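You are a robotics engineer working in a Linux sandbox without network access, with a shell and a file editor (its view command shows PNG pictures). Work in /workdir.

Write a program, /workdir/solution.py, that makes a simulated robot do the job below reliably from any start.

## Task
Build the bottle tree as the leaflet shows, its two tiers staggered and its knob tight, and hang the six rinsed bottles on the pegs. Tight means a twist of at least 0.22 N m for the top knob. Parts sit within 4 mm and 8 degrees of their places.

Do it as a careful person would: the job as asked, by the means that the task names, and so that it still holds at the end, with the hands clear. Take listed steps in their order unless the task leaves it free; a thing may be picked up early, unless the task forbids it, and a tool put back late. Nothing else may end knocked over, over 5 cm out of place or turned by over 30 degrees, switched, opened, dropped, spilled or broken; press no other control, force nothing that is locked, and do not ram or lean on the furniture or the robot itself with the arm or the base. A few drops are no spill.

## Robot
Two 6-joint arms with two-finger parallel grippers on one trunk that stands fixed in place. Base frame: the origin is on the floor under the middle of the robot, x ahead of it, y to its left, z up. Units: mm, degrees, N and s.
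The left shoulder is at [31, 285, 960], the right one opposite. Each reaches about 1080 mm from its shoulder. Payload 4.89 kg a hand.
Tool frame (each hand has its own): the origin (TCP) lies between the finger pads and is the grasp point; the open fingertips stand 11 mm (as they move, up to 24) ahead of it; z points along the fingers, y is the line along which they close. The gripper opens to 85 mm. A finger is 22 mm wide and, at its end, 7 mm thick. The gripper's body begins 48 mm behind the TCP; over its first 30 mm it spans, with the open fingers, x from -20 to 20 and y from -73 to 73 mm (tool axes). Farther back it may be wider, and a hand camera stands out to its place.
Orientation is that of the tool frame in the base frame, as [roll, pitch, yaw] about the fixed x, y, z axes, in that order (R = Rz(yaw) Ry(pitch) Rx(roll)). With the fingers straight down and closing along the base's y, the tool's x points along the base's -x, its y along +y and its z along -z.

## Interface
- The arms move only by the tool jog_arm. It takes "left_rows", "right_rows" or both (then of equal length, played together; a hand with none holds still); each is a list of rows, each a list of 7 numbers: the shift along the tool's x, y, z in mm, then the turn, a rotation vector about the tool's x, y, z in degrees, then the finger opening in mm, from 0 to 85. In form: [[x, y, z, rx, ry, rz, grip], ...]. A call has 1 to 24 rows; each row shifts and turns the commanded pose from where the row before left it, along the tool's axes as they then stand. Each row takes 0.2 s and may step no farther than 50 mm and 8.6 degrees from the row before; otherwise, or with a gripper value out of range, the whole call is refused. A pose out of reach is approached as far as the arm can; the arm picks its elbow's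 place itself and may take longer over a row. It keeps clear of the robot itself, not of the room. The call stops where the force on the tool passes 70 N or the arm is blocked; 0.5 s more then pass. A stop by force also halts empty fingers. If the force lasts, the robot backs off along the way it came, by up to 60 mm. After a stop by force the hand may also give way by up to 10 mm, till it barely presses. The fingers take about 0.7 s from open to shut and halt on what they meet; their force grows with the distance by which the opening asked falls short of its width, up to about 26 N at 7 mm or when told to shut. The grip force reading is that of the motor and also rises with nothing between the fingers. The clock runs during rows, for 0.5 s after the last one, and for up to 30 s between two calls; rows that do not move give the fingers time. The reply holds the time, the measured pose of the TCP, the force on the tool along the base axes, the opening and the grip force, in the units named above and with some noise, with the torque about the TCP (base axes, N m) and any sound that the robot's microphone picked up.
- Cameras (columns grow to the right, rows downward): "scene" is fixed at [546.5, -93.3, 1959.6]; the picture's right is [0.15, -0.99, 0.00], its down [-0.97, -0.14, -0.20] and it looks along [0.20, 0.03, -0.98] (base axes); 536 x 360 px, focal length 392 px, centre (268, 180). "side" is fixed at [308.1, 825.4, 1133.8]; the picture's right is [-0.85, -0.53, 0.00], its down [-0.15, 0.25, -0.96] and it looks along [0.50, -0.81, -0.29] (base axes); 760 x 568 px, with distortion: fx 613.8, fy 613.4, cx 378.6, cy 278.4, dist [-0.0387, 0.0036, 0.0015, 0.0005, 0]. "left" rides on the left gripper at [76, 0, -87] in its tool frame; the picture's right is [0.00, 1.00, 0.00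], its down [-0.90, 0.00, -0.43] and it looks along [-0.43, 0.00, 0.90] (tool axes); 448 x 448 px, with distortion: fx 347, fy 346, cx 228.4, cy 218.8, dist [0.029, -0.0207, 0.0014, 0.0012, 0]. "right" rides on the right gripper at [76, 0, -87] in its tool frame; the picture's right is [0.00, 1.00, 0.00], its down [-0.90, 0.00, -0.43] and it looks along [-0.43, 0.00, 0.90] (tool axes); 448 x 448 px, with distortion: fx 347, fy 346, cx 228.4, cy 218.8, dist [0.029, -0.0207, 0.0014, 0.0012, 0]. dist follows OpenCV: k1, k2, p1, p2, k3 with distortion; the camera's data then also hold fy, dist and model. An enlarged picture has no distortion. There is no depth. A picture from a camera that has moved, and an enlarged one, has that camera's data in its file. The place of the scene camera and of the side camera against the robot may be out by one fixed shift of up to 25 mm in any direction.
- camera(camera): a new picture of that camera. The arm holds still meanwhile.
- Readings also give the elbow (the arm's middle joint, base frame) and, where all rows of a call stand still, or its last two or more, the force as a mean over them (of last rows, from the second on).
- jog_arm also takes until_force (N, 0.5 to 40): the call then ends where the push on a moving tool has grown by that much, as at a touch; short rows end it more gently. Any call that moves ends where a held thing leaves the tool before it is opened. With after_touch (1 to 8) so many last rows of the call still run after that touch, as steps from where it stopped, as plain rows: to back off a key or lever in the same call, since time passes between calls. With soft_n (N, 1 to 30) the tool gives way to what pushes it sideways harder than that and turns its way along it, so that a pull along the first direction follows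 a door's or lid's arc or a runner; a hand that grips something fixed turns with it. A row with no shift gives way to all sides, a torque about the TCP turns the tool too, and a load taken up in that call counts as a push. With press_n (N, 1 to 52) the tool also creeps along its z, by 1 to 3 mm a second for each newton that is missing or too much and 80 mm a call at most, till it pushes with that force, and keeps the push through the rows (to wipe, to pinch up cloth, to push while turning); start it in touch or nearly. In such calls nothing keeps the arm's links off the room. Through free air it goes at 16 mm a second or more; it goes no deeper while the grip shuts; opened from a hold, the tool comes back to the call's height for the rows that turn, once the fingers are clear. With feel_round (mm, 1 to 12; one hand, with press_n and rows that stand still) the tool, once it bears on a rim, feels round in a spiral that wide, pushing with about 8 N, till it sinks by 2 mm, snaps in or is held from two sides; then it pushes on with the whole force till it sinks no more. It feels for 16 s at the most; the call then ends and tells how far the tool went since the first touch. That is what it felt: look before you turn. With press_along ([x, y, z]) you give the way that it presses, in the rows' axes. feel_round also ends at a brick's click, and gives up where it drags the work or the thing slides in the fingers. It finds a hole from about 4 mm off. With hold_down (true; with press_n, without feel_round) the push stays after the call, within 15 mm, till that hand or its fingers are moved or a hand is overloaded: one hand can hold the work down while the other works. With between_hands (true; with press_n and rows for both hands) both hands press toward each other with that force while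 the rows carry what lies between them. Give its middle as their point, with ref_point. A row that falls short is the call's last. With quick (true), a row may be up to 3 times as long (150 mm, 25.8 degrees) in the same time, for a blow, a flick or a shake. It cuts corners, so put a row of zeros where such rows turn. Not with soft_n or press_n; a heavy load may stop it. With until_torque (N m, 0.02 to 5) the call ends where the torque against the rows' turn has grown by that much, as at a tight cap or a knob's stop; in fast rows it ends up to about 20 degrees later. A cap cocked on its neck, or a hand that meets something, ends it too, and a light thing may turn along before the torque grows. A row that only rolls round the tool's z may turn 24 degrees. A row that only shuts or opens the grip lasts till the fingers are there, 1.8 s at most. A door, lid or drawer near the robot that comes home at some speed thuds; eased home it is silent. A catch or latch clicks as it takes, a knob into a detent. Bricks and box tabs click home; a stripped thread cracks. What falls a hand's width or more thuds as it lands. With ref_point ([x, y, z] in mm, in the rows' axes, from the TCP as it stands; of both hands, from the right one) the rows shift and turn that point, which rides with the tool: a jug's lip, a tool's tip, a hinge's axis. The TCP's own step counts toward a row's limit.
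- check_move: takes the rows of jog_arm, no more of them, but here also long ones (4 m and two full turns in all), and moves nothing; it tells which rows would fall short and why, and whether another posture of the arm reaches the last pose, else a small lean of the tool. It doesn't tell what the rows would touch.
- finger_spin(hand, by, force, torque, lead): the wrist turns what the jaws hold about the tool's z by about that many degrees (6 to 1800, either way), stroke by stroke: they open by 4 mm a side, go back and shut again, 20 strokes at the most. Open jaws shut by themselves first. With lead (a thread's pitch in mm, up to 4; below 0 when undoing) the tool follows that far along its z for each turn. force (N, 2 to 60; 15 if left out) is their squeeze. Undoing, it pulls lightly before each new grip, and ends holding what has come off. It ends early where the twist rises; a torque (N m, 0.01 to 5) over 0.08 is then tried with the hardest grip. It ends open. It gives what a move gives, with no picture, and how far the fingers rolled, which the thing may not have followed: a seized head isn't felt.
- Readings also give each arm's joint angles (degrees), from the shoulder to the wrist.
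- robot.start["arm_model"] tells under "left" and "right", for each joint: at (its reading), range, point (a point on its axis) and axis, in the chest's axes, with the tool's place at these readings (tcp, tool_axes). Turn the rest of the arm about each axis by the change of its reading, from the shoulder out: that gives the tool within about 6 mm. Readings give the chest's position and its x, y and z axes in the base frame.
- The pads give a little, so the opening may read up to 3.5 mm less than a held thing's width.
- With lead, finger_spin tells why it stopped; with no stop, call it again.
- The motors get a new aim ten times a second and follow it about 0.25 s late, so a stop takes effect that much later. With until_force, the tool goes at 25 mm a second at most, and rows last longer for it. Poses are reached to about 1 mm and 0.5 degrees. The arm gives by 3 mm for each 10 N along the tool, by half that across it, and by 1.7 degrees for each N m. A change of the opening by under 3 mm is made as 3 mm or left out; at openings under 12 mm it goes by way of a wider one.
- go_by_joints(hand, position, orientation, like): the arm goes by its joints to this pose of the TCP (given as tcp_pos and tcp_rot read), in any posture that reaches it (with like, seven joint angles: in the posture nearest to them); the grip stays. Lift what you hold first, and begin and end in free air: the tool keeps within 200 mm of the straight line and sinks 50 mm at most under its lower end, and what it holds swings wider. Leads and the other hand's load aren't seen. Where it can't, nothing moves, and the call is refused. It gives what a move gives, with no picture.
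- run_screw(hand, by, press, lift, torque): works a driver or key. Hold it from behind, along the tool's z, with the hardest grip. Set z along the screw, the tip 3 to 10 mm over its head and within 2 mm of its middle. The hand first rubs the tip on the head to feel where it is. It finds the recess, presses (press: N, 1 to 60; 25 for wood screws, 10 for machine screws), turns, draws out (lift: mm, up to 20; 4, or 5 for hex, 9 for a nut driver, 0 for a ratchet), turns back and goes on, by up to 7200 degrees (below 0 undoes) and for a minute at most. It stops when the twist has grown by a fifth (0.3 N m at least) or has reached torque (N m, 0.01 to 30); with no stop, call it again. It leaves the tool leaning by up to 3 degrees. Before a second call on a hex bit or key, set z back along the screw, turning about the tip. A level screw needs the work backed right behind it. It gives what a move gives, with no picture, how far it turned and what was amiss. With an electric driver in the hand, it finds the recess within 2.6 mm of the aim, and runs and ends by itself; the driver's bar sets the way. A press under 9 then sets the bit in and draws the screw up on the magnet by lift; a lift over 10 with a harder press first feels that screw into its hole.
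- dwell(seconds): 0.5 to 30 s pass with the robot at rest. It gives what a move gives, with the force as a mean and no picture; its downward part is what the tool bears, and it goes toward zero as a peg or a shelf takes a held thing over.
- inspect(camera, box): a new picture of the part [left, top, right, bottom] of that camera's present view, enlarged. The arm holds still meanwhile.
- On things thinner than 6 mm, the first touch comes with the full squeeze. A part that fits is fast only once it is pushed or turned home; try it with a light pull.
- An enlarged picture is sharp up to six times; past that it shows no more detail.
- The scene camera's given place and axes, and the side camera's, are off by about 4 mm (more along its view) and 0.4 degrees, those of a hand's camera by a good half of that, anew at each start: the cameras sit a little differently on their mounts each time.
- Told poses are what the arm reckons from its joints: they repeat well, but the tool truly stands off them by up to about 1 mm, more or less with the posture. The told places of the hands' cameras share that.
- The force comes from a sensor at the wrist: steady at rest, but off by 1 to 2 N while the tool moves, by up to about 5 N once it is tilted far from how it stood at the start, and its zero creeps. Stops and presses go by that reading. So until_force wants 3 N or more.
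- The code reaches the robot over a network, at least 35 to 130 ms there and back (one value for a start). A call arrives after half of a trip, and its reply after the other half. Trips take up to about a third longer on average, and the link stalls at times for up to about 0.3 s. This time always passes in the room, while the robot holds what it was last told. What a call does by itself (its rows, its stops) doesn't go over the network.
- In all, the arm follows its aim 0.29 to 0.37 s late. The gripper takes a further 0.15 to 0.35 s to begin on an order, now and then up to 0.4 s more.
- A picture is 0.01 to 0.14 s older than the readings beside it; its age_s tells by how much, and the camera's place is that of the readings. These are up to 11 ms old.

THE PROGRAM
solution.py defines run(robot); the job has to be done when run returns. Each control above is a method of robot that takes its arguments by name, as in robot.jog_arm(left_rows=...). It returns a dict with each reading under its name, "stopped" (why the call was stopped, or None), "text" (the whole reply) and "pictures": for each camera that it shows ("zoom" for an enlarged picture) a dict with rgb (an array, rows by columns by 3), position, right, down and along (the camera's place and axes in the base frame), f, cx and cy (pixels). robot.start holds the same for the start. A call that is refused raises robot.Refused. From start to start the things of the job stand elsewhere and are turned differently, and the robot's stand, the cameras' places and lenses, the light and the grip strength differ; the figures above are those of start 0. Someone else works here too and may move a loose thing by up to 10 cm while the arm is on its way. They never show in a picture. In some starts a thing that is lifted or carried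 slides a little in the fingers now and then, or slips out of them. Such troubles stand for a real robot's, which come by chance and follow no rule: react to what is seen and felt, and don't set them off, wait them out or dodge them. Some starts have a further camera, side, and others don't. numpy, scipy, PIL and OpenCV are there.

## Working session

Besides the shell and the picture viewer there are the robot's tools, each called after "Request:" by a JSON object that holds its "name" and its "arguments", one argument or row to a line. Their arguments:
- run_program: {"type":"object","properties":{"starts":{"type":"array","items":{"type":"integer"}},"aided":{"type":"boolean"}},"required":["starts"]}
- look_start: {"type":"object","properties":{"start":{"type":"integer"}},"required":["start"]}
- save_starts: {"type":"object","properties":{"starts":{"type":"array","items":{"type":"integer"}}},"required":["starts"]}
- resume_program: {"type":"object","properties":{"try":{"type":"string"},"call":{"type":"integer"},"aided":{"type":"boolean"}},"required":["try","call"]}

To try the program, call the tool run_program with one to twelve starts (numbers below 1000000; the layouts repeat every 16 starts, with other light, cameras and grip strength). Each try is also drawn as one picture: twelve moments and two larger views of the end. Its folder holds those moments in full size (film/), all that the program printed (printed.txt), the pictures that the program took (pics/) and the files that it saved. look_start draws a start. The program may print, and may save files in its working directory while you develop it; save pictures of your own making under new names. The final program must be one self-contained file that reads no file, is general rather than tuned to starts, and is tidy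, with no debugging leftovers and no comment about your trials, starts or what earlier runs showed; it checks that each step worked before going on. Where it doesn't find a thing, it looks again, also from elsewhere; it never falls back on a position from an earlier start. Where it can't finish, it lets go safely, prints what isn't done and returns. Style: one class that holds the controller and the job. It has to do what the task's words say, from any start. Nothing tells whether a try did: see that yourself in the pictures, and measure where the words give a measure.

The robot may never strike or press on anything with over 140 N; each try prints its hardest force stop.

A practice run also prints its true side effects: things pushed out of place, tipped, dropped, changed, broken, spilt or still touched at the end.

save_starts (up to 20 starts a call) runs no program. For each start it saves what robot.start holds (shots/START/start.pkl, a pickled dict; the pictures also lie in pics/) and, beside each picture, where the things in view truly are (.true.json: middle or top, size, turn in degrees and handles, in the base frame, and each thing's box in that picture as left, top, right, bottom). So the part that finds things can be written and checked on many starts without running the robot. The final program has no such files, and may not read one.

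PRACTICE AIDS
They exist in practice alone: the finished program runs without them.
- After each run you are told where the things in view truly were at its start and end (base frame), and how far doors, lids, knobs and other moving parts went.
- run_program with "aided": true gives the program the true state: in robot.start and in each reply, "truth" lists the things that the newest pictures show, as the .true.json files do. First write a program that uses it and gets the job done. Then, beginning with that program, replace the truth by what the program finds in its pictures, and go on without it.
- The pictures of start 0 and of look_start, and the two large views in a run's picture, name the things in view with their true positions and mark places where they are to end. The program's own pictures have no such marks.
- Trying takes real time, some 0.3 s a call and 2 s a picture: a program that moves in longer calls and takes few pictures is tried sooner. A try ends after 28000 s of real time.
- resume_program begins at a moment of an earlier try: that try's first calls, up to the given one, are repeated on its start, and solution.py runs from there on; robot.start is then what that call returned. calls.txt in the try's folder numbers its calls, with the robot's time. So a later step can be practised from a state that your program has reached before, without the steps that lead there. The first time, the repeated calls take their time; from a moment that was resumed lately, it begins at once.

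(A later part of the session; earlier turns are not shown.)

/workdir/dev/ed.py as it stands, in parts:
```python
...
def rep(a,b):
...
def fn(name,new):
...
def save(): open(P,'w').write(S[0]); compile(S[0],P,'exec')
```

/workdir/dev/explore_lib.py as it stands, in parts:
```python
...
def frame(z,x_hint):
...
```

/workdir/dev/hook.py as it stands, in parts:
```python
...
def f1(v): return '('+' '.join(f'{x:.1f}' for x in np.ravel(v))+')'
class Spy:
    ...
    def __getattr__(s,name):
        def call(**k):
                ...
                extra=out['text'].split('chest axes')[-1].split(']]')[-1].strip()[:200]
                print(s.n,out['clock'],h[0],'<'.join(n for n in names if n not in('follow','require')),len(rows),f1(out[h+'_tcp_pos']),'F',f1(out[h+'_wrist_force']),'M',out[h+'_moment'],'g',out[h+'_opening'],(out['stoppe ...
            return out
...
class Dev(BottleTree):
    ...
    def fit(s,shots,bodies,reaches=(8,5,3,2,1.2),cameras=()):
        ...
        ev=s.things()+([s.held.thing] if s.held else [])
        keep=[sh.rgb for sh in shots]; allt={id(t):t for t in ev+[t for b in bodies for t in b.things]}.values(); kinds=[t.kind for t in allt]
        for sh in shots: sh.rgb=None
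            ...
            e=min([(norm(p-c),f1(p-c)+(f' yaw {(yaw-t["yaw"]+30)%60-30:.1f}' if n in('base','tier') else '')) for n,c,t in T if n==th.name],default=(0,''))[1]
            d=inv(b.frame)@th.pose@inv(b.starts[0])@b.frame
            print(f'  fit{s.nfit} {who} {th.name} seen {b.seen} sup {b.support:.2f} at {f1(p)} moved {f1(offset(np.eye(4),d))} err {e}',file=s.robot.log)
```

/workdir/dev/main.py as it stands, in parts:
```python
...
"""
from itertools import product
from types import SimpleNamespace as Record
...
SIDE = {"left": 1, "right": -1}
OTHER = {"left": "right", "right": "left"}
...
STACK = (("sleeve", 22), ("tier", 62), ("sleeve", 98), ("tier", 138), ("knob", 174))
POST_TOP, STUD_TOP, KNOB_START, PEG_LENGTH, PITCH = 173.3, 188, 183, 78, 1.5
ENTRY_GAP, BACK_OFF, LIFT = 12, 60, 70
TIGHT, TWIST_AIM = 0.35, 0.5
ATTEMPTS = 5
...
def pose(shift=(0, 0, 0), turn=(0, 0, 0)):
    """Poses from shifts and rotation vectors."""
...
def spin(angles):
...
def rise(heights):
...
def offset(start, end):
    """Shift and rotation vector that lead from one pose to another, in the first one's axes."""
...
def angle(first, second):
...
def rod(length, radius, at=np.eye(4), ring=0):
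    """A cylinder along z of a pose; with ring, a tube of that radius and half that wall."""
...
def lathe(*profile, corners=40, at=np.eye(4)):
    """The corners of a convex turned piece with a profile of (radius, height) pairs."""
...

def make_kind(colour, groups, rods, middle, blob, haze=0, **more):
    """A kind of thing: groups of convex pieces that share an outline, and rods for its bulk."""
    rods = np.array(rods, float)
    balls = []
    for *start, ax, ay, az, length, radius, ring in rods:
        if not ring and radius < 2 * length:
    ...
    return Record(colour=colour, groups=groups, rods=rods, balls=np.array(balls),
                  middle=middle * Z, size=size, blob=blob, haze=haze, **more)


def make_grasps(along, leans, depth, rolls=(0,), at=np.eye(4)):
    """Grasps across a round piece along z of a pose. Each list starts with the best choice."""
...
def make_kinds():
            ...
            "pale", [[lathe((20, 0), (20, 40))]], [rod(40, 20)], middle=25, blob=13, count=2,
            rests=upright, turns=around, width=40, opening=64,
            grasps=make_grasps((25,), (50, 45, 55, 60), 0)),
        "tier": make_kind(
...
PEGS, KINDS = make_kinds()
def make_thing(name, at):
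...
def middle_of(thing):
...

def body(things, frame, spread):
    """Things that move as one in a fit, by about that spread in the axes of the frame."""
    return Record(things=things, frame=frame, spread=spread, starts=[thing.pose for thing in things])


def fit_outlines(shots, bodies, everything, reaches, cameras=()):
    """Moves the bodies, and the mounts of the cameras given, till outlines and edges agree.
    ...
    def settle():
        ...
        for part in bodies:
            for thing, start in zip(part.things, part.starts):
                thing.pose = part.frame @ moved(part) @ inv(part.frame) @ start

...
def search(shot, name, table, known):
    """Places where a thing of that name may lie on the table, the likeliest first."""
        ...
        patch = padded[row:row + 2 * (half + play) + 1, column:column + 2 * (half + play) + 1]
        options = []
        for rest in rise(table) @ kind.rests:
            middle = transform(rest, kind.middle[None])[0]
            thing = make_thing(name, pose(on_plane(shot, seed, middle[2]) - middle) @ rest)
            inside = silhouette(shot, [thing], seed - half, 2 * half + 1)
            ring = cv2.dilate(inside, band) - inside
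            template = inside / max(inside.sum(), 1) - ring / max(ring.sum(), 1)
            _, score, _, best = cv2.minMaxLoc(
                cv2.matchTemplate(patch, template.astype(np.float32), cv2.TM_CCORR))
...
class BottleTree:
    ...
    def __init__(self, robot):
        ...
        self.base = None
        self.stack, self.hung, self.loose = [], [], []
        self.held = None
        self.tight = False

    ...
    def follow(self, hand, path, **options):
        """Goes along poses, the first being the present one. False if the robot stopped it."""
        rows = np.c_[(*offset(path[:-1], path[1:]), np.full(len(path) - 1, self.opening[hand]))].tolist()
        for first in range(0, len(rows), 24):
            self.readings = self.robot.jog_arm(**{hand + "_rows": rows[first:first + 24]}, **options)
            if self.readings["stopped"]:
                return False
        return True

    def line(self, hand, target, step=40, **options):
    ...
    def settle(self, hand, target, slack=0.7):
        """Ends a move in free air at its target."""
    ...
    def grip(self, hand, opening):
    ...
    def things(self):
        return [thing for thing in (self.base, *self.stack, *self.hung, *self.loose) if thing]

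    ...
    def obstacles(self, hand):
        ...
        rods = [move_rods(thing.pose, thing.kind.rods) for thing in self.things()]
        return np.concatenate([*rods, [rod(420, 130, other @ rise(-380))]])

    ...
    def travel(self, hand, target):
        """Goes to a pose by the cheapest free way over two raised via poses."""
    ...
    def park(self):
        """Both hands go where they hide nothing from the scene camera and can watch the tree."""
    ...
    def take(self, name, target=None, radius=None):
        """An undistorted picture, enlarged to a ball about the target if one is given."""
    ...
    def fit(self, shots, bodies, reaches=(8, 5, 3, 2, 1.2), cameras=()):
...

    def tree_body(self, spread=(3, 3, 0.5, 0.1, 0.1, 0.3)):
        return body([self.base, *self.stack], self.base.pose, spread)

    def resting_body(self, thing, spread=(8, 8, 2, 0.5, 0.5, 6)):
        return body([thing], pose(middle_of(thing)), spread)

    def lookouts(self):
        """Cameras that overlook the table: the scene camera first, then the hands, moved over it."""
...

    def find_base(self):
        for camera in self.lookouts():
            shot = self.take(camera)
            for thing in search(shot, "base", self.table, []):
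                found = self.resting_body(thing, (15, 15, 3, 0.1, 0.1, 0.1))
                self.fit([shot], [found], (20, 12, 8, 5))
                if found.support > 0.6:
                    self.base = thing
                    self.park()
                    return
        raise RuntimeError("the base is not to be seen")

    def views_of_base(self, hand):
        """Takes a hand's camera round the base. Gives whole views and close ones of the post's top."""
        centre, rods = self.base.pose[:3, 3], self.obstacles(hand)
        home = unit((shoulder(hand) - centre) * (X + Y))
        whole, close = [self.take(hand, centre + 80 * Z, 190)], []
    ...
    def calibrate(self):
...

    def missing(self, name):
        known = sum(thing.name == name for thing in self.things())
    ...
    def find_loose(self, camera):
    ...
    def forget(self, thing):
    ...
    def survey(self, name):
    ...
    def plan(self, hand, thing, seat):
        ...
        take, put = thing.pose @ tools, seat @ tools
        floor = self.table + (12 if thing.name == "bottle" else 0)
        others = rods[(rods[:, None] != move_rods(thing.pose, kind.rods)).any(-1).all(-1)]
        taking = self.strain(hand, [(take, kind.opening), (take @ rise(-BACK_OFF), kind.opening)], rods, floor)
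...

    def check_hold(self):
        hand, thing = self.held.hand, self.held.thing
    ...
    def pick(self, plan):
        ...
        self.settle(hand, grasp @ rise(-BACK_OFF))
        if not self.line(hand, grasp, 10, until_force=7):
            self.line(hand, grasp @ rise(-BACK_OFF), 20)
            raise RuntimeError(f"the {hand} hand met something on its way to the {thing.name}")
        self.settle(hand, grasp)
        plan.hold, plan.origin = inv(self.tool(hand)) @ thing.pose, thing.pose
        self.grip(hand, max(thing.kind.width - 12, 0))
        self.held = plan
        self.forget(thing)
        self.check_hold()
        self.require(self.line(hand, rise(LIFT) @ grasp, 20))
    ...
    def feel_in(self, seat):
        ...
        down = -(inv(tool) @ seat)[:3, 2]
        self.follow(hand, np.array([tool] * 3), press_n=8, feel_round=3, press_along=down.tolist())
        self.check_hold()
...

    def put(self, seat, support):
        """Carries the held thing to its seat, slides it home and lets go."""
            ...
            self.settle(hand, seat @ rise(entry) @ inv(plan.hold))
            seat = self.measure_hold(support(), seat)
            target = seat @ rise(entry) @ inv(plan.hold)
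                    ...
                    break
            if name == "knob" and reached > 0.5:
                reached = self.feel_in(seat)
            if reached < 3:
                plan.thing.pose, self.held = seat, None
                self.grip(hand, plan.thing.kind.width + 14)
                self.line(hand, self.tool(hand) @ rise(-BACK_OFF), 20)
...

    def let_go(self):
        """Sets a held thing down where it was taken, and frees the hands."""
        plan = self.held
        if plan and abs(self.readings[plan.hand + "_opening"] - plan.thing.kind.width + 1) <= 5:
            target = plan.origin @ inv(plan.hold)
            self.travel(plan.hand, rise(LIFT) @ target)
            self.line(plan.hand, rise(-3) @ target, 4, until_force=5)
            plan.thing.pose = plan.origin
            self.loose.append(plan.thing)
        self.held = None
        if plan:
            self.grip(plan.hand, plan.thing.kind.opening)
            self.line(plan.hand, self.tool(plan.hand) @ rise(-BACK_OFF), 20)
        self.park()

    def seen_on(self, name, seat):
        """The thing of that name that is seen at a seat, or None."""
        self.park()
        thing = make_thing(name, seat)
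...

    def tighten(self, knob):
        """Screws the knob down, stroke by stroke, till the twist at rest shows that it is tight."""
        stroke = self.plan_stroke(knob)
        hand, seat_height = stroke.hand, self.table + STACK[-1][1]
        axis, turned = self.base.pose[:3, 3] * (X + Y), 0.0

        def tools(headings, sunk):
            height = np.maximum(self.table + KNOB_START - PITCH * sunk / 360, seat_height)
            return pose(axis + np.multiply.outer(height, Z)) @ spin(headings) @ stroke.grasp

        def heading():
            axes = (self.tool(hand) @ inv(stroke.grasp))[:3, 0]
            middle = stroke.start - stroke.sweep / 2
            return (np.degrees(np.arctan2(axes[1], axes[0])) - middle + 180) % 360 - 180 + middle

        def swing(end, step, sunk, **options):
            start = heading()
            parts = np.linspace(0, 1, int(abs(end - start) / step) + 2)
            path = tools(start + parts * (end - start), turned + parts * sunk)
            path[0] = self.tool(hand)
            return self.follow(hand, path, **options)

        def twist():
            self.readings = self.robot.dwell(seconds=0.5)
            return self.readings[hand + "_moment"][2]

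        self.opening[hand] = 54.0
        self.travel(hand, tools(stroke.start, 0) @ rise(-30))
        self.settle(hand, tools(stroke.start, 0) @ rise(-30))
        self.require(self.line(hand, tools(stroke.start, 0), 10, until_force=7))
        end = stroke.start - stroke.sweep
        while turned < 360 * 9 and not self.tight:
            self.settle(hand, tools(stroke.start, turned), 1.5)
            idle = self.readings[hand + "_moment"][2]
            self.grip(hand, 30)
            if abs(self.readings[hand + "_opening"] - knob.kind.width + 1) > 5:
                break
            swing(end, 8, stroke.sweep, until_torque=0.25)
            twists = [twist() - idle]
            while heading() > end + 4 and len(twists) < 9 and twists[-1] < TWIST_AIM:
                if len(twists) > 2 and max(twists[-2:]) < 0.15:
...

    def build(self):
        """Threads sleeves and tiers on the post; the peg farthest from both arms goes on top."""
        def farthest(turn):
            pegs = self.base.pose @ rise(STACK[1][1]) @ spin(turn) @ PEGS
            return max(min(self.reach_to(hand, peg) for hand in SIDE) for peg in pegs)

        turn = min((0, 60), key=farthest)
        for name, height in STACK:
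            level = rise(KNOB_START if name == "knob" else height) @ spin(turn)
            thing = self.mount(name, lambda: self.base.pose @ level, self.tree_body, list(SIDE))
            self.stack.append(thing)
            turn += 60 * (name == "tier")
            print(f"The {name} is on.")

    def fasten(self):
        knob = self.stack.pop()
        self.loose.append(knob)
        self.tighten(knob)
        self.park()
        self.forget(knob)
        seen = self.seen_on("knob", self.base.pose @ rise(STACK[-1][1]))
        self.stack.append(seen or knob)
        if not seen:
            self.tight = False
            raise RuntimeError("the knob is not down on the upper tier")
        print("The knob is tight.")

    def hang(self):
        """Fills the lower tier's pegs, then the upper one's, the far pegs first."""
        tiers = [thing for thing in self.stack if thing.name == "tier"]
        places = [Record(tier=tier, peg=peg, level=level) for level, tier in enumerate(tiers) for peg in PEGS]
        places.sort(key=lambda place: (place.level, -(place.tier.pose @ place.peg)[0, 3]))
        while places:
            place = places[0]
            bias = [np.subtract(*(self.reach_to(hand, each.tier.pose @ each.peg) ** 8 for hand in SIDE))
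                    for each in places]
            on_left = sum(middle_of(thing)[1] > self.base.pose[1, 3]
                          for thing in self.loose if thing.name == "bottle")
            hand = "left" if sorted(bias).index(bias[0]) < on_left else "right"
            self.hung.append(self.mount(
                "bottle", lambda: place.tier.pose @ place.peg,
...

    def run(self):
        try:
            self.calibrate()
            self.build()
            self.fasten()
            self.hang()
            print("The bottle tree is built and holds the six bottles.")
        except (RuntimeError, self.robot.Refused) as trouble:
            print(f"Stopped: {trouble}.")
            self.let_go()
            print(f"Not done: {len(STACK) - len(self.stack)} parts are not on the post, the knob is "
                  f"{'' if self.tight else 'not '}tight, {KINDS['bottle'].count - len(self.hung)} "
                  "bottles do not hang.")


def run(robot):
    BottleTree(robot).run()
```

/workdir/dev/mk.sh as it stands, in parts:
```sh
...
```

```bash
cd /workdir/runs; for s in 34 35 37; do echo == $s; grep -B9 -A22 "left the tool" 012_start$s/moves.txt | grep "fit" | cut -c1-160; done; for s in 33 35 37 38; do echo == $s; grep -A24 "pick.*sup 0\.[0-3]" 012_start$s/moves.txt | grep "pick \|confirm" | cut -c1-160; done
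```

```text
== 34
  fit93 find_loose bottle seen 36 sup 0.94 at (731.9 -452.7 772.4) moved (1.4 1.2 -0.0 0.0 -0.0 -0.2) err (0.9 0.3 -0.6)
  fit94 find_loose bottle seen 35 sup 0.97 at (735.9 193.1 772.4) moved (1.0 0.1 0.0 0.0 -0.0 0.1) err (2.9 0.1 -0.6)
  fit95 find_loose bottle seen 34 sup 1.00 at (751.8 369.0 772.4) moved (0.7 0.4 0.0 -0.0 0.0 -0.2) err (2.8 1.0 -0.6)
  fit96 pick bottle seen 176 sup 0.94 at (732.6 192.3 772.7) moved (-2.4 -0.7 0.3 -0.0 -0.1 0.3) err (-0.4 -0.7 -0.3)
  fit97 find_loose bottle seen 36 sup 0.97 at (731.8 -452.5 772.4) moved (1.4 1.3 -0.0 0.0 -0.0 -0.1) err (0.8 0.5 -0.6)
  fit98 find_loose bottle seen 34 sup 1.00 at (751.5 369.1 772.4) moved (0.4 0.5 0.0 -0.0 0.0 -0.2) err (2.5 1.1 -0.6)
  fit99 confirm bottle seen 132 sup 0.99 at (726.0 190.3 772.4) moved (1.2 -0.4 0.0 0.0 0.0 0.4) err (2.0 0.3 -0.6)
  fit100 pick bottle seen 175 sup 0.93 at (725.5 189.8 772.6) moved (-0.5 -0.7 0.2 -0.0 0.0 0.5) err (1.5 -0.2 -0.4)
  fit101 measure_hold bottle seen 338 sup 0.86 at (1011.5 5.6 1059.6) moved (-2.2 0.5 1.1 0.3 -0.9 -0.3) err (-1.5 0.6 0.6)
  fit101 measure_hold tier seen 212 sup 0.97 at (865.6 -68.8 878.7) moved (0.7 -1.1 0.9 -0.2 0.0 -0.2) err (0.3 1.3 0.7) yaw 0.6
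== 35
  fit109 find_loose bottle seen 35 sup 0.97 at (734.7 -205.0 772.1) moved (0.7 -0.3 0.0 -0.0 0.0 -0.3) err (0.7 0.0 -0.9)
  fit110 find_loose bottle seen 32 sup 0.97 at (739.7 392.7 772.1) moved (1.0 0.4 0.0 0.0 -0.0 -0.0) err (4.7 1.7 -0.9)
  fit111 pick bottle seen 186 sup 0.95 at (733.6 -205.6 772.2) moved (-0.4 -1.1 0.1 -0.0 -0.1 0.1) err (-0.4 -0.6 -0.8)
  fit112 find_loose bottle seen 35 sup 0.97 at (732.7 -380.8 772.1) moved (0.9 0.5 0.0 -0.0 0.0 -0.1) err (0.7 -0.8 -0.9)
  fit113 find_loose bottle seen 32 sup 0.94 at (739.6 392.7 772.1) moved (0.8 0.4 0.0 0.0 -0.0 0.0) err (4.6 1.7 -0.9)
  fit114 confirm bottle seen 134 sup 0.99 at (734.4 -204.8 772.1) moved (-0.1 -1.5 0.1 -0.0 0.0 1.0) err (0.4 0.2 -0.9)
  fit115 pick bottle seen 183 sup 0.97 at (734.0 -205.9 772.1) moved (-0.4 -1.1 0.0 0.0 -0.1 0.1) err (-0.0 -0.9 -0.9)
  fit116 measure_hold bottle seen 335 sup 0.91 at (1024.1 -73.3 1056.4) moved (-0.5 -0.1 -0.1 -0.2 -0.3 0.4) err (0.1 -2.3 -0.6)
  fit116 measure_hold tier seen 183 sup 0.91 at (874.1 -6.1 877.9) moved (-0.1 0.9 0.7 -0.0 -0.1 -0.6) err (-0.0 -0.8 -0.1) yaw -0.0
== 37
  fit114 find_loose bottle seen 37 sup 0.84 at (734.4 -416.5 773.7) moved (0.9 1.6 0.0 -0.0 -0.0 -0.4) err (1.4 -0.5 0.7)
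  fit115 find_loose bottle seen 34 sup 0.82 at (737.9 398.7 773.7) moved (0.6 0.8 0.0 -0.0 -0.0 0.4) err (2.9 2.7 0.7)
  fit116 pick bottle seen 165 sup 0.87 at (734.9 -415.7 773.7) moved (1.3 2.1 0.0 -0.0 -0.0 0.6) err (1.9 0.3 0.7)
  fit117 find_loose bottle seen 34 sup 0.82 at (738.0 398.7 773.7) moved (0.6 0.8 0.0 -0.0 -0.0 0.4) err (3.0 2.7 0.7)
  fit118 confirm bottle seen 131 sup 0.92 at (734.8 -419.2 773.7) moved (-2.5 -0.4 0.0 -0.0 0.0 1.6) err (0.8 0.8 0.7)
  fit119 pick bottle seen 164 sup 0.85 at (735.3 -419.1 773.7) moved (0.5 -0.0 -0.0 0.0 0.0 0.4) err (1.3 0.9 0.7)
  fit120 measure_hold bottle seen 307 sup 0.74 at (838.7 -157.7 1062.2) moved (-1.0 0.6 1.6 -0.4 0.2 -1.0) err (-1.3 1.3 1.2)
  fit120 measure_hold tier seen 166 sup 0.95 at (866.8 5.1 880.9) moved (1.7 0.9 0.5 -0.1 -0.2 0.0) err (-0.2 2.5 2.9) yaw -0.4
== 33
  fit44 pick sleeve seen 131 sup 0.07 at (665.1 96.4 740.9) moved (-0.8 -3.3 -0.0 -0.0 0.0 0.3) err (21.1 49.4 0.9)
  fit53 confirm sleeve seen 59 sup 1.00 at (642.9 47.4 740.9) moved (-0.4 1.4 -0.0 -0.0 -0.0 0.2) err (-1.1 0.4 0.9)
  fit54 pick sleeve seen 129 sup 0.95 at (643.9 46.9 740.7) moved (1.1 -0.5 -0.2 0.0 0.2 -0.5) err (-0.1 -0.1 0.7)
102 138.8 r line<settle<pick 1 (602.0 47.1 808.0) F (-0.2 -0.6 -0.4) M [0.02, -0.11, 0.04] g 64.0  
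== 35
  fit33 pick tier seen 109 sup 0.02 at (994.0 242.6 740.0) moved (1.9 -1.6 0.0 0.0 0.0 -0.1) err (35.6 -59.7 0.0) yaw 30.0
  fit43 confirm sleeve seen 57 sup 0.96 at (697.6 106.6 740.0) moved (-0.0 -0.0 -0.0 0.0 -0.0 0.3) err (0.6 -0.4 0.0)
  fit44 confirm tier seen 171 sup 1.00 at (952.6 309.1 740.0) moved (-2.4 -1.4 -0.0 -0.0 0.0 -1.4) err (2.0 -2.0 0.0) yaw -0.4
  fit45 pick tier seen 108 sup 0.99 at (952.4 311.1 739.9) moved (-0.2 2.0 -0.2 -0.0 -0.0 0.2) err (1.8 -0.0 -0.1) yaw -0.2
78 107.5 l line<settle<pick 1 (848.2 265.6 857.0) F (-1.0 -2.0 -0.6) M [0.16, -0.19, 0.13] g 40.0  
79 108.5 l line<settle<pick 1 (847.3 264.9 856.9) F (0.0 -1.9 -0.9) M [0.17, -0.1, 0.17] g 40.0  
== 37
  fit19 pick sleeve seen 136 sup 0.32 at (661.8 102.3 741.6) moved (-7.5 0.7 -0.0 0.1 0.0 -0.0) err (-66.2 -15.7 1.6)
  fit30 confirm sleeve seen 56 sup 1.00 at (729.2 118.3 741.7) moved (-1.4 -0.6 -0.0 0.0 -0.0 0.1) err (1.2 0.3 1.7)
  fit31 pick sleeve seen 128 sup 1.00 at (730.3 120.2 741.8) moved (1.1 1.9 0.1 -0.1 0.1 -0.6) err (2.3 2.2 1.8)
51 68.2 r line<settle<pick 1 (690.1 97.1 804.7) F (-0.1 0.3 0.8) M [-0.08, 0.01, 0.05] g 64.0  
52 69.1 r line<settle<pick 1 (689.8 97.9 805.4) F (0.0 0.4 0.0) M [-0.06, -0.05, 0.03] g 64.4  
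== 38
  fit32 pick tier seen 137 sup 0.12 at (935.0 -347.4 741.0) moved (-6.0 6.2 -0.0 -0.0 0.0 5.9) err (29.2 -36.4 1.0) yaw 4.9
  fit42 confirm tier seen 171 sup 0.99 at (906.4 -310.1 741.0) moved (1.1 -0.3 -0.0 -0.0 0.0 -2.4) err (0.6 1.0 1.0) yaw -0.4
  fit43 pick tier seen 98 sup 0.93 at (1053.3 215.7 741.0) moved (0.4 -0.0 -0.1 -0.0 0.0 0.0) err (-0.3 -1.5 1.0) yaw 0.2
75 102.6 l line<settle<pick 1 (948.3 260.1 857.9) F (-0.7 -0.8 -0.5) M [0.06, -0.15, 0.1] g 40.3  
```

```bash
cd /workdir; python3 - <<'E'
import json,glob
f=sorted(glob.glob('shots/0/pics/*scene*.true.json'))[0]
d=json.load(open(f))
for t in (d if isinstance(d,list) else d.get('things',d)):
    if 'cradle' in t['name'] or 'leaf' in t['name']: print(t)
E
cd runs; grep -h "slide<put" 012_start3[2-8]/moves.txt | grep "g 5" | awk '{print $5, ($0 ~ /stopped/ ? "stop":"ok")}' | sort | uniq -c; awk '/measure_hold bottle/{f=1} /seen_on bottle/{print; n++; if(n==2) exit} f' 012_start38/moves.txt | grep -v "find_loose\|pick" | cut -c1-135; python3 -c "
import pickle;d=pickle.load(open('/workdir/shots/0/start.pkl','rb'));print(d.keys())"
```

```text
{'name': 'bottle cradle', 'centre': [751.0, 304.0, 746.0], 'size': [256.0, 120.0, 13.0], 'yaw': -89.0, 'tilt': 0, 'foot_top_z': [740.0, 753.0], 'box': [135, 156, 199, 201]}
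{'name': 'bottle cradle', 'centre': [706.0, -349.0, 746.0], 'size': [256.0, 120.0, 13.0], 'yaw': -93.0, 'tilt': 0, 'foot_top_z': [740.0, 753.0], 'box': [315, 194, 402, 247]}
      2 1 ok
     42 10 ok
      4 2 ok
      1 2 stop
     16 3 ok
      1 3 stop
     19 4 ok
      5 4 stop
      1 5 ok
     42 6 ok
  fit87 measure_hold bottle seen 281 sup 0.77 at (986.9 -171.4 985.7) moved (-2.5 0.3 1.7 0.0 -0.0 -1.3) err (-2.1 1.6 1.7)
  fit87 measure_hold tier seen 235 sup 0.96 at (887.3 -44.6 803.4) moved (-0.4 -1.1 0.5 0.1 -0.0 -1.1) err (0.3 -0.4 1.4) yaw 0.2
300 465.7 r line<settle<put 1 (995.5 -188.6 1006.6) F (-1.4 0.3 -2.3) M [0.01, -0.14, 0.05] g 53.5  
  fit88 measure_hold bottle seen 284 sup 0.79 at (986.2 -175.4 983.8) moved (-0.7 -0.2 0.4 0.1 0.2 0.3) err (-1.8 1.6 1.8)
  fit88 measure_hold tier seen 234 sup 0.97 at (887.5 -45.1 803.9) moved (-0.4 -0.4 0.4 -0.0 -0.0 -0.0) err (0.5 -0.9 1.9) yaw 0.2
304 468.9 r line<slide<put 10 (985.0 -174.7 984.7) F (-2.9 0.9 0.2) M [0.19, 0.1, 0.11] g 53.5  
305 471.9 r line<slide<put 6 (963.7 -146.1 940.0) F (-5.4 2.0 4.0) M [0.23, 0.22, 0.09] g 53.5  
306 473.7 r line<slide<put 5 (961.4 -143.5 935.5) F (-6.7 2.6 4.8) M [0.25, 0.23, 0.12] g 53.5  
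307 475.9 r grip<put<mount 1 (961.2 -143.5 935.1) F (-1.1 0.2 0.0) M [0.03, -0.11, 0.04] g 68.3  
308 477.3 r line<put<mount 3 (929.0 -126.4 977.5) F (-1.4 0.8 -0.5) M [-0.05, -0.18, -0.01] g 68.3  
309 478.5 r travel<park<mount 2 (929.1 -126.2 1037.9) F (-1.5 0.5 -0.3) M [0.0, -0.18, 0.02] g 68.3  
310 482.6 r travel<park<mount 16 (479.9 -328.7 1114.5) F (0.0 0.1 -2.5) M [0.17, -0.17, 0.03] g 68.3  
  fit89 seen_on bottle seen 329 sup 0.94 at (954.1 -133.4 910.6) moved (-2.0 0.5 -0.2 0.5 2.9 -0.4) err (0.1 -0.4 1.6)
  fit89 seen_on bottle seen 329 sup 0.94 at (954.1 -133.4 910.6) moved (-2.0 0.5 -0.2 0.5 2.9 -0.4) err (0.1 -0.4 1.6)
322 502.0 l travel<put<mount 22 (951.7 124.1 1149.0) F (-1.5 -1.1 -3.0) M [0.01, -0.2, 0.15] g 53.5  
323 503.5 l travel<put<mount 4 (953.9 124.9 1008.0) F (-1.0 -1.2 -3.6) M [0.0, -0.24, 0.18] g 53.5  
  fit96 measure_hold bottle seen 393 sup 0.81 at (951.1 107.0 985.9) moved (-1.0 -0.9 2.1 -0.2 -0.1 1.0) err (-0.9 -1.0 0.9)
  fit96 measure_hold tier seen 182 sup 0.96 at (886.7 -43.9 803.5) moved (0.8 1.1 -0.4 -0.1 0.0 0.0) err (-0.3 0.2 1.5) yaw 0.2
327 504.8 l line<settle<put 1 (952.8 125.0 1005.6) F (-1.6 -0.6 -2.7) M [0.01, -0.18, 0.13] g 53.5  
328 507.6 l line<slide<put 10 (947.0 109.1 983.8) F (-1.3 -2.1 -3.6) M [0.07, -0.27, 0.29] g 53.5  
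329 510.7 l line<slide<put 6 (931.6 76.1 935.9) F (-1.4 -0.8 -2.9) M [0.01, -0.19, 0.13] g 53.5  
330 512.1 l line<slide<put 3 (932.1 73.3 933.2) F (-2.2 -0.6 -2.6) M [0.04, -0.16, 0.11] g 53.5  
331 513.4 l grip<put<mount 1 (932.1 73.3 933.2) F (-0.5 -1.7 -1.6) M [0.03, -0.25, 0.21] g 68.3  
332 515.0 l line<put<mount 4 (879.4 93.7 953.9) F (-1.7 -1.5 -1.4) M [0.04, -0.31, 0.23] g 68.3  
333 519.7 l travel<park<mount 19 (479.1 329.4 1113.6) F (-0.3 -0.2 -0.5) M [-0.01, -0.09, 0.01] g 68.3  
  fit97 seen_on bottle seen 369 sup 0.94 at (930.7 57.9 910.2) moved (-2.2 -1.2 0.0 -0.1 3.2 -0.5) err (-0.3 -0.1 1.2)
dict_keys(['stopped', 'text', 'clock', 'left_tcp_pos', 'left_tcp_rot', 'left_wrist_force', 'left_moment', 'left_opening', 'left_grasp_force', 'left_joint angles', 'left_elbow', 'right_tcp_pos', 'right_tcp_rot', 'right_wrist_force', 'right_moment', 'right_opening', 'right_grasp_force', 'right_joint angles', 'right_elbow', 'chest position', 'chest axes', 'pictures', 'arm_model'])
```

```bash
cd /workdir/dev; cp main.py main_v2.py; cat > e3.py <<'E'
from ed import *
rep("TIGHT, TWIST_AIM = 0.35, 0.5","BEARING, TIGHT, VERY_TIGHT = 0.12, 0.34, 0.48")
# riders, plain lists
rep('''def body(things, frame, spread):
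    """Things that move as one in a fit, by about that spread in the axes of the frame."""
    return Record(things=things, frame=frame, spread=spread, starts=[thing.pose for thing in things])
''','''def body(things, frame, spread, riders=()):
    """Things that move as one in a fit, by about that spread in the axes of the frame."""
    starts = [(thing, thing.pose) for thing in (*things, *riders)]
    return Record(things=things, frame=frame, spread=spread, starts=starts)
''')
rep("            for thing, start in zip(part.things, part.starts):","            for thing, start in part.starts:")
rep('''        self.stack, self.hung, self.loose = [], [], []
''','''        self.mounted, self.loose, self.bumps = [], [], []
''')
rep("(self.base, *self.stack, *self.hung, *self.loose)","(self.base, *self.mounted, *self.loose)")
fn('tree_body','''
    def tree_body(self, spread=(3, 3, 0.5, 0.1, 0.1, 0.3)):
        parts = [thing for thing in self.mounted if thing.name != "bottle"]
        return body([self.base, *parts], self.base.pose, spread, self.mounted)
''')
rep('''        rows = np.c_[(*offset(path[:-1], path[1:]), np.full(len(path) - 1, self.opening[hand]))].tolist()
        for first in range(0, len(rows), 24):
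            self.readings = self.robot.jog_arm(**{hand + "_rows": rows[first:first + 24]}, **options)
''','''        rows = np.c_[(*offset(path[:-1], path[1:]), np.full(len(path) - 1, self.opening[hand]))].tolist()
        for first in range(0, len(rows), 24):
            try:
                self.readings = self.robot.jog_arm(**{hand + "_rows": rows[first:first + 24]}, **options)
            except self.robot.Refused as refusal:
                raise RuntimeError(f"a move was refused: {refusal}") from refusal
''')
rep('''        return np.concatenate([*rods, [rod(420, 130, other @ rise(-380))]])''','''        return np.concatenate([*rods, [rod(420, 130, other @ rise(-380)), *self.bumps]])''')
rep('''    def missing(self, name):''','''    def track(self):
        """Follows the tree where it has been shifted or turned."""
        self.park()
        shots = [self.take(camera, self.base.pose[:3, 3] + 90 * Z, 190) for camera in self.cameras]
        tree = self.tree_body((8, 8, 0.5, 0.05, 0.05, 8))
        self.fit(shots, [tree], (16, 10, 6, 3, 2, 1.2))
        if tree.support < 0.6:
            self.calibrate()

    def missing(self, name):''')
fn('find_base','''
    def find_base(self):
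        for camera in self.lookouts():
            shot = self.take(camera)
            for thing in search(shot, "base", self.table, []):
                found = self.resting_body(thing, (15, 15, 3, 0.1, 0.1, 0.1))
                fit_outlines([shot], [found], [], (20, 12, 8, 5))
                if found.support > 0.6:
                    self.base = self.base or thing
                    shift = pose(thing.pose[:3, 3] - self.base.pose[:3, 3])
                    for part in (self.base, *self.mounted):
                        part.pose = shift @ part.pose
                    self.park()
                    return
        raise RuntimeError("the base is not to be seen")
''')
rep('''        options = []
        for start in self.base.pose @ spin(np.arange(0, 60, 15)):
            self.base.pose = start
            tree = self.tree_body((1, 1, 1, 0.05, 0.05, 8))
            self.fit(details, [tree], (2, 1.2, 0.8, 0.5))
            options.append((tree.support, self.base.pose))
        self.base.pose = max(options, key=lambda option: option[0])[1]
''','''        options = []
        for start in self.base.pose @ spin(np.arange(-60, 60, 15)):
            self.move_tree(start)
            tree = self.tree_body((1, 1, 1, 0.05, 0.05, 8))
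            self.fit(details, [tree], (4, 2, 1.2, 0.8, 0.5))
            options.append((tree.support, self.base.pose))
        self.move_tree(max(options, key=lambda option: option[0])[1])
''')
rep('''                    shift = pose(thing.pose[:3, 3] - self.base.pose[:3, 3])
                    for part in (self.base, *self.mounted):
                        part.pose = shift @ part.pose
''','''                    self.move_tree(pose(thing.pose[:3, 3] - self.base.pose[:3, 3]) @ self.base.pose)
''')
rep('''    def resting_body(''','''    def move_tree(self, at):
        step = at @ inv(self.base.pose)
        for thing in (self.base, *self.mounted):
            thing.pose = step @ thing.pose

    def resting_body(''')
rep('''        floor = self.table + (12 if thing.name == "bottle" else 0)
''','''        floor = self.table + (CRADLE_TOP if thing.name == "bottle" else 0)
        if thing.name != "bottle":
            cradles = [pose((other.pose @ rise(135))[:3, 3] * (X + Y) + self.table * Z)
                       for other in self.loose if other.name == "bottle"]
            rods = np.r_[rods, np.reshape([rod(CRADLE_TOP, 60, at) for at in cradles], (-1, 9))]
''')
rep("POST_TOP, STUD_TOP, KNOB_START, PEG_LENGTH, PITCH = 173.3, 188, 183, 78, 1.5","POST_TOP, STUD_TOP, KNOB_START, PITCH = 173.3, 188, 183, 1.5\nPEG_LENGTH, CRADLE_TOP = 78, 12")
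fn('check_hold','''
    def holds(self, hand, thing):
        return abs(self.readings[hand + "_opening"] - thing.kind.width + 1) < 5

    def check_hold(self):
        if not self.holds(self.held.hand, self.held.thing):
            raise RuntimeError(f"the {self.held.hand} hand does not hold the {self.held.thing.name}")
''')
rep('''        if not self.line(hand, grasp, 10, until_force=7):
''','''        if not self.line(hand, grasp, 10, until_force=7):
            for side in (-1, 1):
                fingertip = pose((-11, side * (thing.kind.opening / 2 + 4), 14), 90 * Y)
                self.bumps.append(rod(22, 2, self.tool(hand) @ fingertip))
''')
rep('''        self.held = plan
        self.forget(thing)
''','''        self.held, self.bumps = plan, []
        self.forget(thing)
''')
fn('measure_hold','''
    def measure_hold(self, carrier, seat):
        """Measures the held thing against what it is to go on. Gives the seat as it now stands."""
        plan, before = self.held, carrier.pose
        hand, thing = plan.hand, plan.thing
        tool = self.tool(hand)
        thing.pose = tool @ plan.hold
        shots = [self.take(hand), self.take(OTHER[hand], thing.pose[:3, 3], thing.kind.size + 45),
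                 self.take("scene", thing.pose[:3, 3], 150)]
        shots[0].spread = shots[0].spread / 10
        for shot in shots[1:]:
            shot.spread = np.repeat((1, 0.1), 3)
        held = body([thing], thing.pose @ plan.grip, (3, 0.7, 4, 1, 5, 4))
        tree = self.tree_body() if carrier is self.base else body([carrier], before, (2, 2, 1, 0.5, 0.5, 2))
        for reaches in ((8, 5, 3, 2, 1.2), (30, 22, 16, 12, 8, 5, 3, 2, 1.2)):
            self.fit(shots, [held, tree], reaches)
            if held.support > 0.6 and tree.support > 0.6:
                plan.hold = inv(tool) @ thing.pose
                return carrier.pose @ inv(before) @ seat
            held.spread = np.multiply(held.spread, 3)
        raise RuntimeError(f"the {thing.name} or its place is not seen as it should be")
''')
rep("def put(self, seat, support):","def put(self, carrier, seat):")
rep("seat = self.measure_hold(support(), seat)","seat = self.measure_hold(carrier, seat)")
rep('''name == "knob" and reached > 0.5''','''name == "knob" and reached > 2''')
rep("feel_round=3,","feel_round=2.5,")
rep('''                plan.thing.pose, self.held = seat, None
''','''                self.held = None
''')
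fn('let_go','''
    def let_go(self):
        """Sets a held thing down, if it can where it was taken, and frees the hand."""
        plan = self.held
        if not plan:
            return
        hand, thing = plan.hand, plan.thing
        if self.holds(hand, thing):
            with suppress(RuntimeError):
                self.travel(hand, rise(LIFT) @ plan.origin @ inv(plan.hold))
            height = (self.tool(hand) @ plan.hold)[2, 3] - plan.origin[2, 3]
            self.line(hand, rise(-height - 8) @ self.tool(hand), 4, until_force=5)
            thing.pose = self.tool(hand) @ plan.hold
            self.loose.append(thing)
        self.held = None
        self.grip(hand, thing.kind.opening)
        self.line(hand, self.tool(hand) @ rise(-BACK_OFF), 20, until_force=10)
''')
rep("from itertools import product","from contextlib import suppress\nfrom itertools import product")
fn('seen_on','''
    def in_place(self, thing, slack=4):
        """Whether a mounted thing is seen where it is thought to be; if so, its pose is refined."""
        self.park()
        seat, kind = thing.pose, thing.kind
        shots = [self.take(camera, middle_of(thing), kind.size + 30) for camera in self.cameras]
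        found = body([thing], seat, (1.5, 1.5, slack, 4, 4, 4))
        thing.kind = Record(**{**vars(kind), "groups": kind.marks})
        self.fit(shots, [found])
        thing.kind = kind
        if found.support > 0.5 and abs(found.shift[2]) < slack and angle(seat[:3, 2], thing.pose[:3, 2]) < 8:
            return True
        thing.pose = seat
        return False
''')
rep("def make_kind(colour, groups, rods, middle, blob, haze=0, **more):","def make_kind(colour, groups, rods, middle, blob, haze=0, marks=None, **more):")
rep('''    """A kind of thing: groups of convex pieces that share an outline, and rods for its bulk."""''','''    """A kind of thing: groups of convex pieces that share an outline, and rods for its bulk.

    Marks are the outlines that show once it is mounted; haze is how unsharp its outline is.
    """''')
rep("size=size, blob=blob, haze=haze, **more)","size=size, blob=blob, haze=haze, marks=marks or groups, **more)")
rep('''            rests=upright, turns=around, width=40, opening=64,
            grasps=make_grasps((25,)''','''            marks=[[lathe((13.8, 40))]], rests=upright, turns=around, width=40, opening=64,
            grasps=make_grasps((25,)''')
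fn('mount','''
    def mount(self, name, carrier, place, hands=tuple(SIDE)):
        """Brings a loose thing to a place on its carrier, and makes sure that it is there."""
        for _ in range(ATTEMPTS):
            felt_home = False
            try:
                self.survey(name)
                self.pick(self.best_plan(name, carrier.pose @ place, hands))
                self.put(carrier, carrier.pose @ place)
                felt_home = True
            except RuntimeError as trouble:
                print(f"{name}: {trouble}")
                self.let_go()
                self.track()
            thing = make_thing(name, carrier.pose @ place)
            if felt_home or self.missing(name):
                self.mounted.append(thing)
                if self.in_place(thing):
                    return thing
                self.mounted.pop()
                self.find_loose("scene")
                if felt_home and self.missing(name):
                    self.mounted.append(thing)
                    return thing
        raise RuntimeError(f"a {name} could not be put in its place")
''')
fn('tighten','''
    def tighten(self, knob):
        """Screws the knob down, stroke by stroke, till the twist at rest shows that it is tight."""
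        stroke = self.plan_stroke(knob)
        hand, end = stroke.hand, stroke.start - stroke.sweep
        axis, turned, twists = self.base.pose[:3, 3] * (X + Y), 0.0, []

        def tools(headings, turns):
            height = np.maximum(knob.pose[2, 3] - PITCH * turns / 360, self.table + STACK[-1][1])
            return pose(axis + np.multiply.outer(height, Z)) @ spin(headings) @ stroke.grasp

        def heading():
            x, y, _ = (self.tool(hand) @ inv(stroke.grasp))[:3, 0]
            middle = stroke.start - stroke.sweep / 2
            return (np.degrees(np.arctan2(y, x)) - middle + 180) % 360 - 180 + middle

        def swing(goal, step, **options):
            headings = np.linspace(heading(), goal, int(abs(goal - heading()) / step) + 2)
            path = tools(headings, turned + (stroke.start - headings) * self.holds(hand, knob))
            return self.follow(hand, np.r_[[self.tool(hand)], path[1:]], **options)

        def twist():
            self.readings = self.robot.dwell(seconds=0.5)
            return self.readings[hand + "_moment"][2]

        def is_tight(idle):
            second, first = np.sort([-np.inf, -np.inf, *twists])[-2:] - idle
            return second > TIGHT or first > VERY_TIGHT

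        self.opening[hand] = 54.0
        self.travel(hand, tools(stroke.start, 0) @ rise(-30))
        self.settle(hand, tools(stroke.start, 0) @ rise(-30))
        ready = self.line(hand, tools(stroke.start, 0), 10, until_force=7)
        bearing = False
        while ready and turned < 360 * 8:
            self.settle(hand, tools(stroke.start, turned), 1.5)
            idle = twist()
            self.grip(hand, 30)
            if not self.holds(hand, knob):
                break
            while heading() > end + 4 and not is_tight(idle):
                if bearing:
                    swing(heading() - 4, 5)
                elif not swing(end, 5, until_torque=0.2):
                    # The hand swings back after such a stop, which may undo the knob a little.
                    twists, bearing = [], True
                    continue
                twists.append(twist())
                if len(twists) > 3 or not bearing:
                    bearing = max(twists[-4:]) - idle > BEARING
            turned += stroke.start - heading()
            self.grip(hand, 54)
            if bearing and is_tight(twist()):
                self.tight = True
                break
            ready = swing(stroke.start, 22, quick=True)
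        self.grip(hand, 54)
        self.line(hand, self.tool(hand) @ rise(-BACK_OFF), 20)
''')
fn('build','''
    def build(self):
        """Threads sleeves and tiers on the post; the peg farthest from both arms goes on top."""
        def farthest(turn):
            pegs = self.base.pose @ rise(STACK[1][1]) @ spin(turn) @ PEGS
            return max(min(self.reach_to(hand, peg) for hand in SIDE) for peg in pegs)

        turn = min((0, 60), key=farthest)
        for name, height in STACK[:-1]:
            self.mount(name, self.base, rise(height) @ spin(turn))
            turn += 60 * (name == "tier")
            print(f"The {name} is on.")
''')
fn('fasten','''
    def fasten(self):
        """Sets the knob on its stud and screws it down on the upper tier."""
        knob = self.mount("knob", self.base, rise(KNOB_START))
        for _ in range(3):
            self.tighten(knob)
            self.mounted.pop()
            self.loose.append(knob)
            self.track()
            self.forget(knob)
            self.mounted.append(knob)
            knob.pose = self.base.pose @ rise(STACK[-1][1])
            if self.tight and self.in_place(knob, 3):
                print("The knob is tight.")
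                return
            self.tight, knob.pose = False, knob.pose @ rise(5)
            if not self.in_place(knob, 9):
                self.mounted.pop()
                knob = self.mount("knob", self.base, rise(KNOB_START))
        raise RuntimeError("the knob does not get tight")
''')
fn('hang','''
    def hang(self):
        """Fills the lower tier's pegs, then the upper one's, the far pegs first."""
        tiers = [thing for thing in self.mounted if thing.name == "tier"]
        places = [(tier, peg) for tier in tiers for peg in sorted(PEGS, key=lambda at: -(tier.pose @ at)[0, 3])]
        for count, (tier, peg) in enumerate(places):
            bias = [np.subtract(*(self.reach_to(hand, each.pose @ at) ** 8 for hand in SIDE))
                    for each, at in places[count:]]
            on_left = sum(middle_of(thing)[1] > self.base.pose[1, 3]
                          for thing in self.loose if thing.name == "bottle")
            self.mount("bottle", tier, peg, ["left" if sorted(bias).index(bias[0]) < on_left else "right"])
            print(f"Bottle {count + 1} hangs.")
''')
fn('.run','''
    def run(self):
        try:
            self.calibrate()
            self.build()
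            self.fasten()
            self.hang()
            print("The bottle tree is built and holds the six bottles.")
        except RuntimeError as trouble:
            print(f"Stopped: {trouble}.")
            with suppress(RuntimeError):
                self.let_go()
                self.park()
            hung = sum(thing.name == "bottle" for thing in self.mounted)
            print(f"Not done: {len(STACK) - len(self.mounted) + hung} parts are not on the post, the knob is "
                  f"{'' if self.tight else 'not '}tight, {KINDS['bottle'].count - hung} bottles do not hang.")
''')
save()
s=open('hook.py').read()
s=s.replace("inv(b.starts[0])","inv(b.starts[0][1])")
s=s.replace("""                print(s.n,out['clock']""","""                if 'tighten' in names: extra+=' '+str([(t['name'][-4:],t['yaw']) for t in out.get('truth') or [] if 'knob' in t['name'] or 'base' in t['name']])
                if 'hear' in out['text'] or 'sound' in out['text']: extra+=' SOUND '+' '.join(l for l in out['text'].split('\\n') if 'hear' in l or 'sound' in l)[:120]
                print(s.n,out['clock']""")
s=s.replace("for b in bodies for t in b.things]}.values()","for b in bodies for t,_ in b.starts]}.values()")
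open('hook.py','w').write(s)
E
python3 e3.py; cat > t2.py <<'E'
from replay import *
ring=Record(**{**vars(KINDS['sleeve']),'groups':KINDS['sleeve'].marks})
for s in range(32,40):
    L=load(f'012_start{s}'); out=[]
    for F in L:
        if F['who']=='seen_on' and F['bodies'][0].things[0].name=='sleeve':
            for dz in (0,40):
                G=ready(F); th=G['bodies'][0].things[0]; th.kind=ring; th.pose=th.pose@rise(dz)
                b=body([th],th.pose,(1.5,1.5,4,4,4,4)); fit_outlines(G['shots'],[b],G['ev'],G['reaches'])
                out.append((dz,b.seen,round(float(b.support),2),f1(b.shift),round(float(angle(th.pose[:3,2],Z)),1)))
    print(s,*out)
E
python3 t2.py; python3 - <<'E'
import pickle;d=pickle.load(open('/workdir/shots/0/start.pkl','rb'));print(d['text'][-600:])
E
```

```text
32 (0, 54, 0.91, '(-1.2 0.3 -0.7)', 0.9) (40, 54, 0.13, '(-0.0 0.5 -0.8)', 2.1) (0, 51, 0.92, '(0.1 1.1 -0.9)', 0.7) (40, 94, 0.21, '(0.6 0.4 -1.1)', 0.4)
33 (0, 57, 0.86, '(-0.6 0.9 -0.9)', 1.0) (40, 60, 0.15, '(-0.0 -0.3 -2.7)', 0.5) (0, 56, 0.88, '(0.7 0.9 -1.0)', 1.5) (40, 98, 0.31, '(-1.4 -0.7 -0.1)', 2.5)
34 (0, 60, 0.83, '(-1.1 1.0 -0.6)', 1.7) (40, 37, 0.05, '(0.2 0.3 -0.5)', 0.4) (0, 55, 0.87, '(0.7 0.7 -0.9)', 0.7) (40, 101, 0.27, '(-0.1 0.4 -1.2)', 3.3)
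35 (0, 55, 0.89, '(-1.3 -0.1 -1.4)', 0.9) (40, 49, 0.14, '(0.0 -0.1 0.3)', 0.5) (0, 54, 0.93, '(-0.8 0.9 -1.1)', 1.4) (40, 95, 0.28, '(0.5 0.2 -3.5)', 4.5)
36 (0, 58, 0.81, '(-0.5 1.2 -0.2)', 1.1) (40, 19, 0.11, '(0.1 0.1 -0.9)', 0.8) (0, 53, 0.91, '(0.7 0.9 -0.2)', 0.6) (40, 96, 0.25, '(0.5 -0.5 -3.2)', 1.2)
37 (0, 57, 0.93, '(-1.5 0.5 -0.3)', 1.2) (40, 59, 0.17, '(0.2 -0.1 -0.9)', 0.3) (0, 51, 0.88, '(-0.7 1.4 0.2)', 1.8) (40, 99, 0.22, '(-0.7 0.1 -1.2)', 1.1)
38 (0, 51, 0.9, '(-1.2 -0.5 0.4)', 1.4) (40, 56, 0.11, '(0.1 0.0 0.3)', 0.3) (0, 52, 0.9, '(-0.1 1.1 -0.0)', 0.7) (40, 100, 0.32, '(-0.3 -0.3 -0.5)', 3.9)
39 (0, 52, 0.85, '(-0.8 0.1 -0.2)', 1.7) (40, 23, 0.09, '(-0.2 0.2 -1.2)', 1.4)
, -0.1, 180.0]
left_wrist_force: [0.0, 0.0, 0.0]
left_moment: [0.0, 0.0, 0.0]
left_opening: 85.1
left_grasp_force: 0.2
left_joint angles: [12.1, 17.4, 0.0, 84.4, 101.6, 90.0, 12.1]
left_elbow: [183.1, 385.9, 1365.9]
right_tcp_pos: [519.1, -211.6, 1094.4]
right_tcp_rot: [-180.0, 0.0, 179.9]
right_wrist_force: [0.0, 0.0, 0.0]
right_moment: [0.0, 0.0, 0.0]
right_opening: 85.1
right_grasp_force: 0.1
right_joint angles: [9.0, -0.4, 0.0, 97.5, 97.1, 90.0, 9.1]
right_elbow: [55.8, -414.1, 1384.9]
chest position: [0.0, -0.0, 959.9]
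chest axes: [[1.0, -0.0004, 0.0], [0.0004, 1.0, 0.0], [0.0, 0.0, 1.0]]
```

```bash
cd /workdir/dev; cat > e4.py <<'E'
from ed import *
rep("BEARING, TIGHT, VERY_TIGHT = 0.12, 0.34, 0.48","BEARING_TWIST = 0.12\nTIGHT_TWISTS = (0.48, 0.35, 0.33, 0.31, 0.29)  # N m: the first felt once, or the second twice, and so on")
rep('''            second, first = np.sort([-np.inf, -np.inf, *twists])[-2:] - idle
            return second > TIGHT or first > VERY_TIGHT
''','''            return any(felt - idle > limit for felt, limit in zip(sorted(twists)[::-1], TIGHT_TWISTS))
''')
rep("- idle > BEARING\n","- idle > BEARING_TWIST\n")
rep('''            while heading() > end + 4 and not is_tight(idle):
                if bearing:''','''            for _ in range(30):
                if heading() < end + 4 or is_tight(idle):
                    break
                if bearing:''')
rep('''        while ready and turned < 360 * 8:
''','''        for _ in range(int(360 * 9 / stroke.sweep) if ready else 0):
''')
rep('''            ready = swing(stroke.start, 22, quick=True)
''','''            if not swing(stroke.start, 22, quick=True):
                break
''')
rep('''            self.mounted.pop()
            self.loose.append(knob)
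            self.track()
            self.forget(knob)
            self.mounted.append(knob)
            knob.pose = self.base.pose @ rise(STACK[-1][1])
''','''            knob.pose = self.base.pose @ rise(STACK[-1][1])
            self.track()
''')
rep('''            self.tighten(knob)
''','''            try:
                self.tighten(knob)
            except RuntimeError as trouble:
                print(f"knob: {trouble}")
''')
save()
E
python3 e4.py; ./mk.sh; python3 -m pyflakes main.py 2>/dev/null; awk 'length>115' main.py
```

```text
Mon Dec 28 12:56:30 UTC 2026
```

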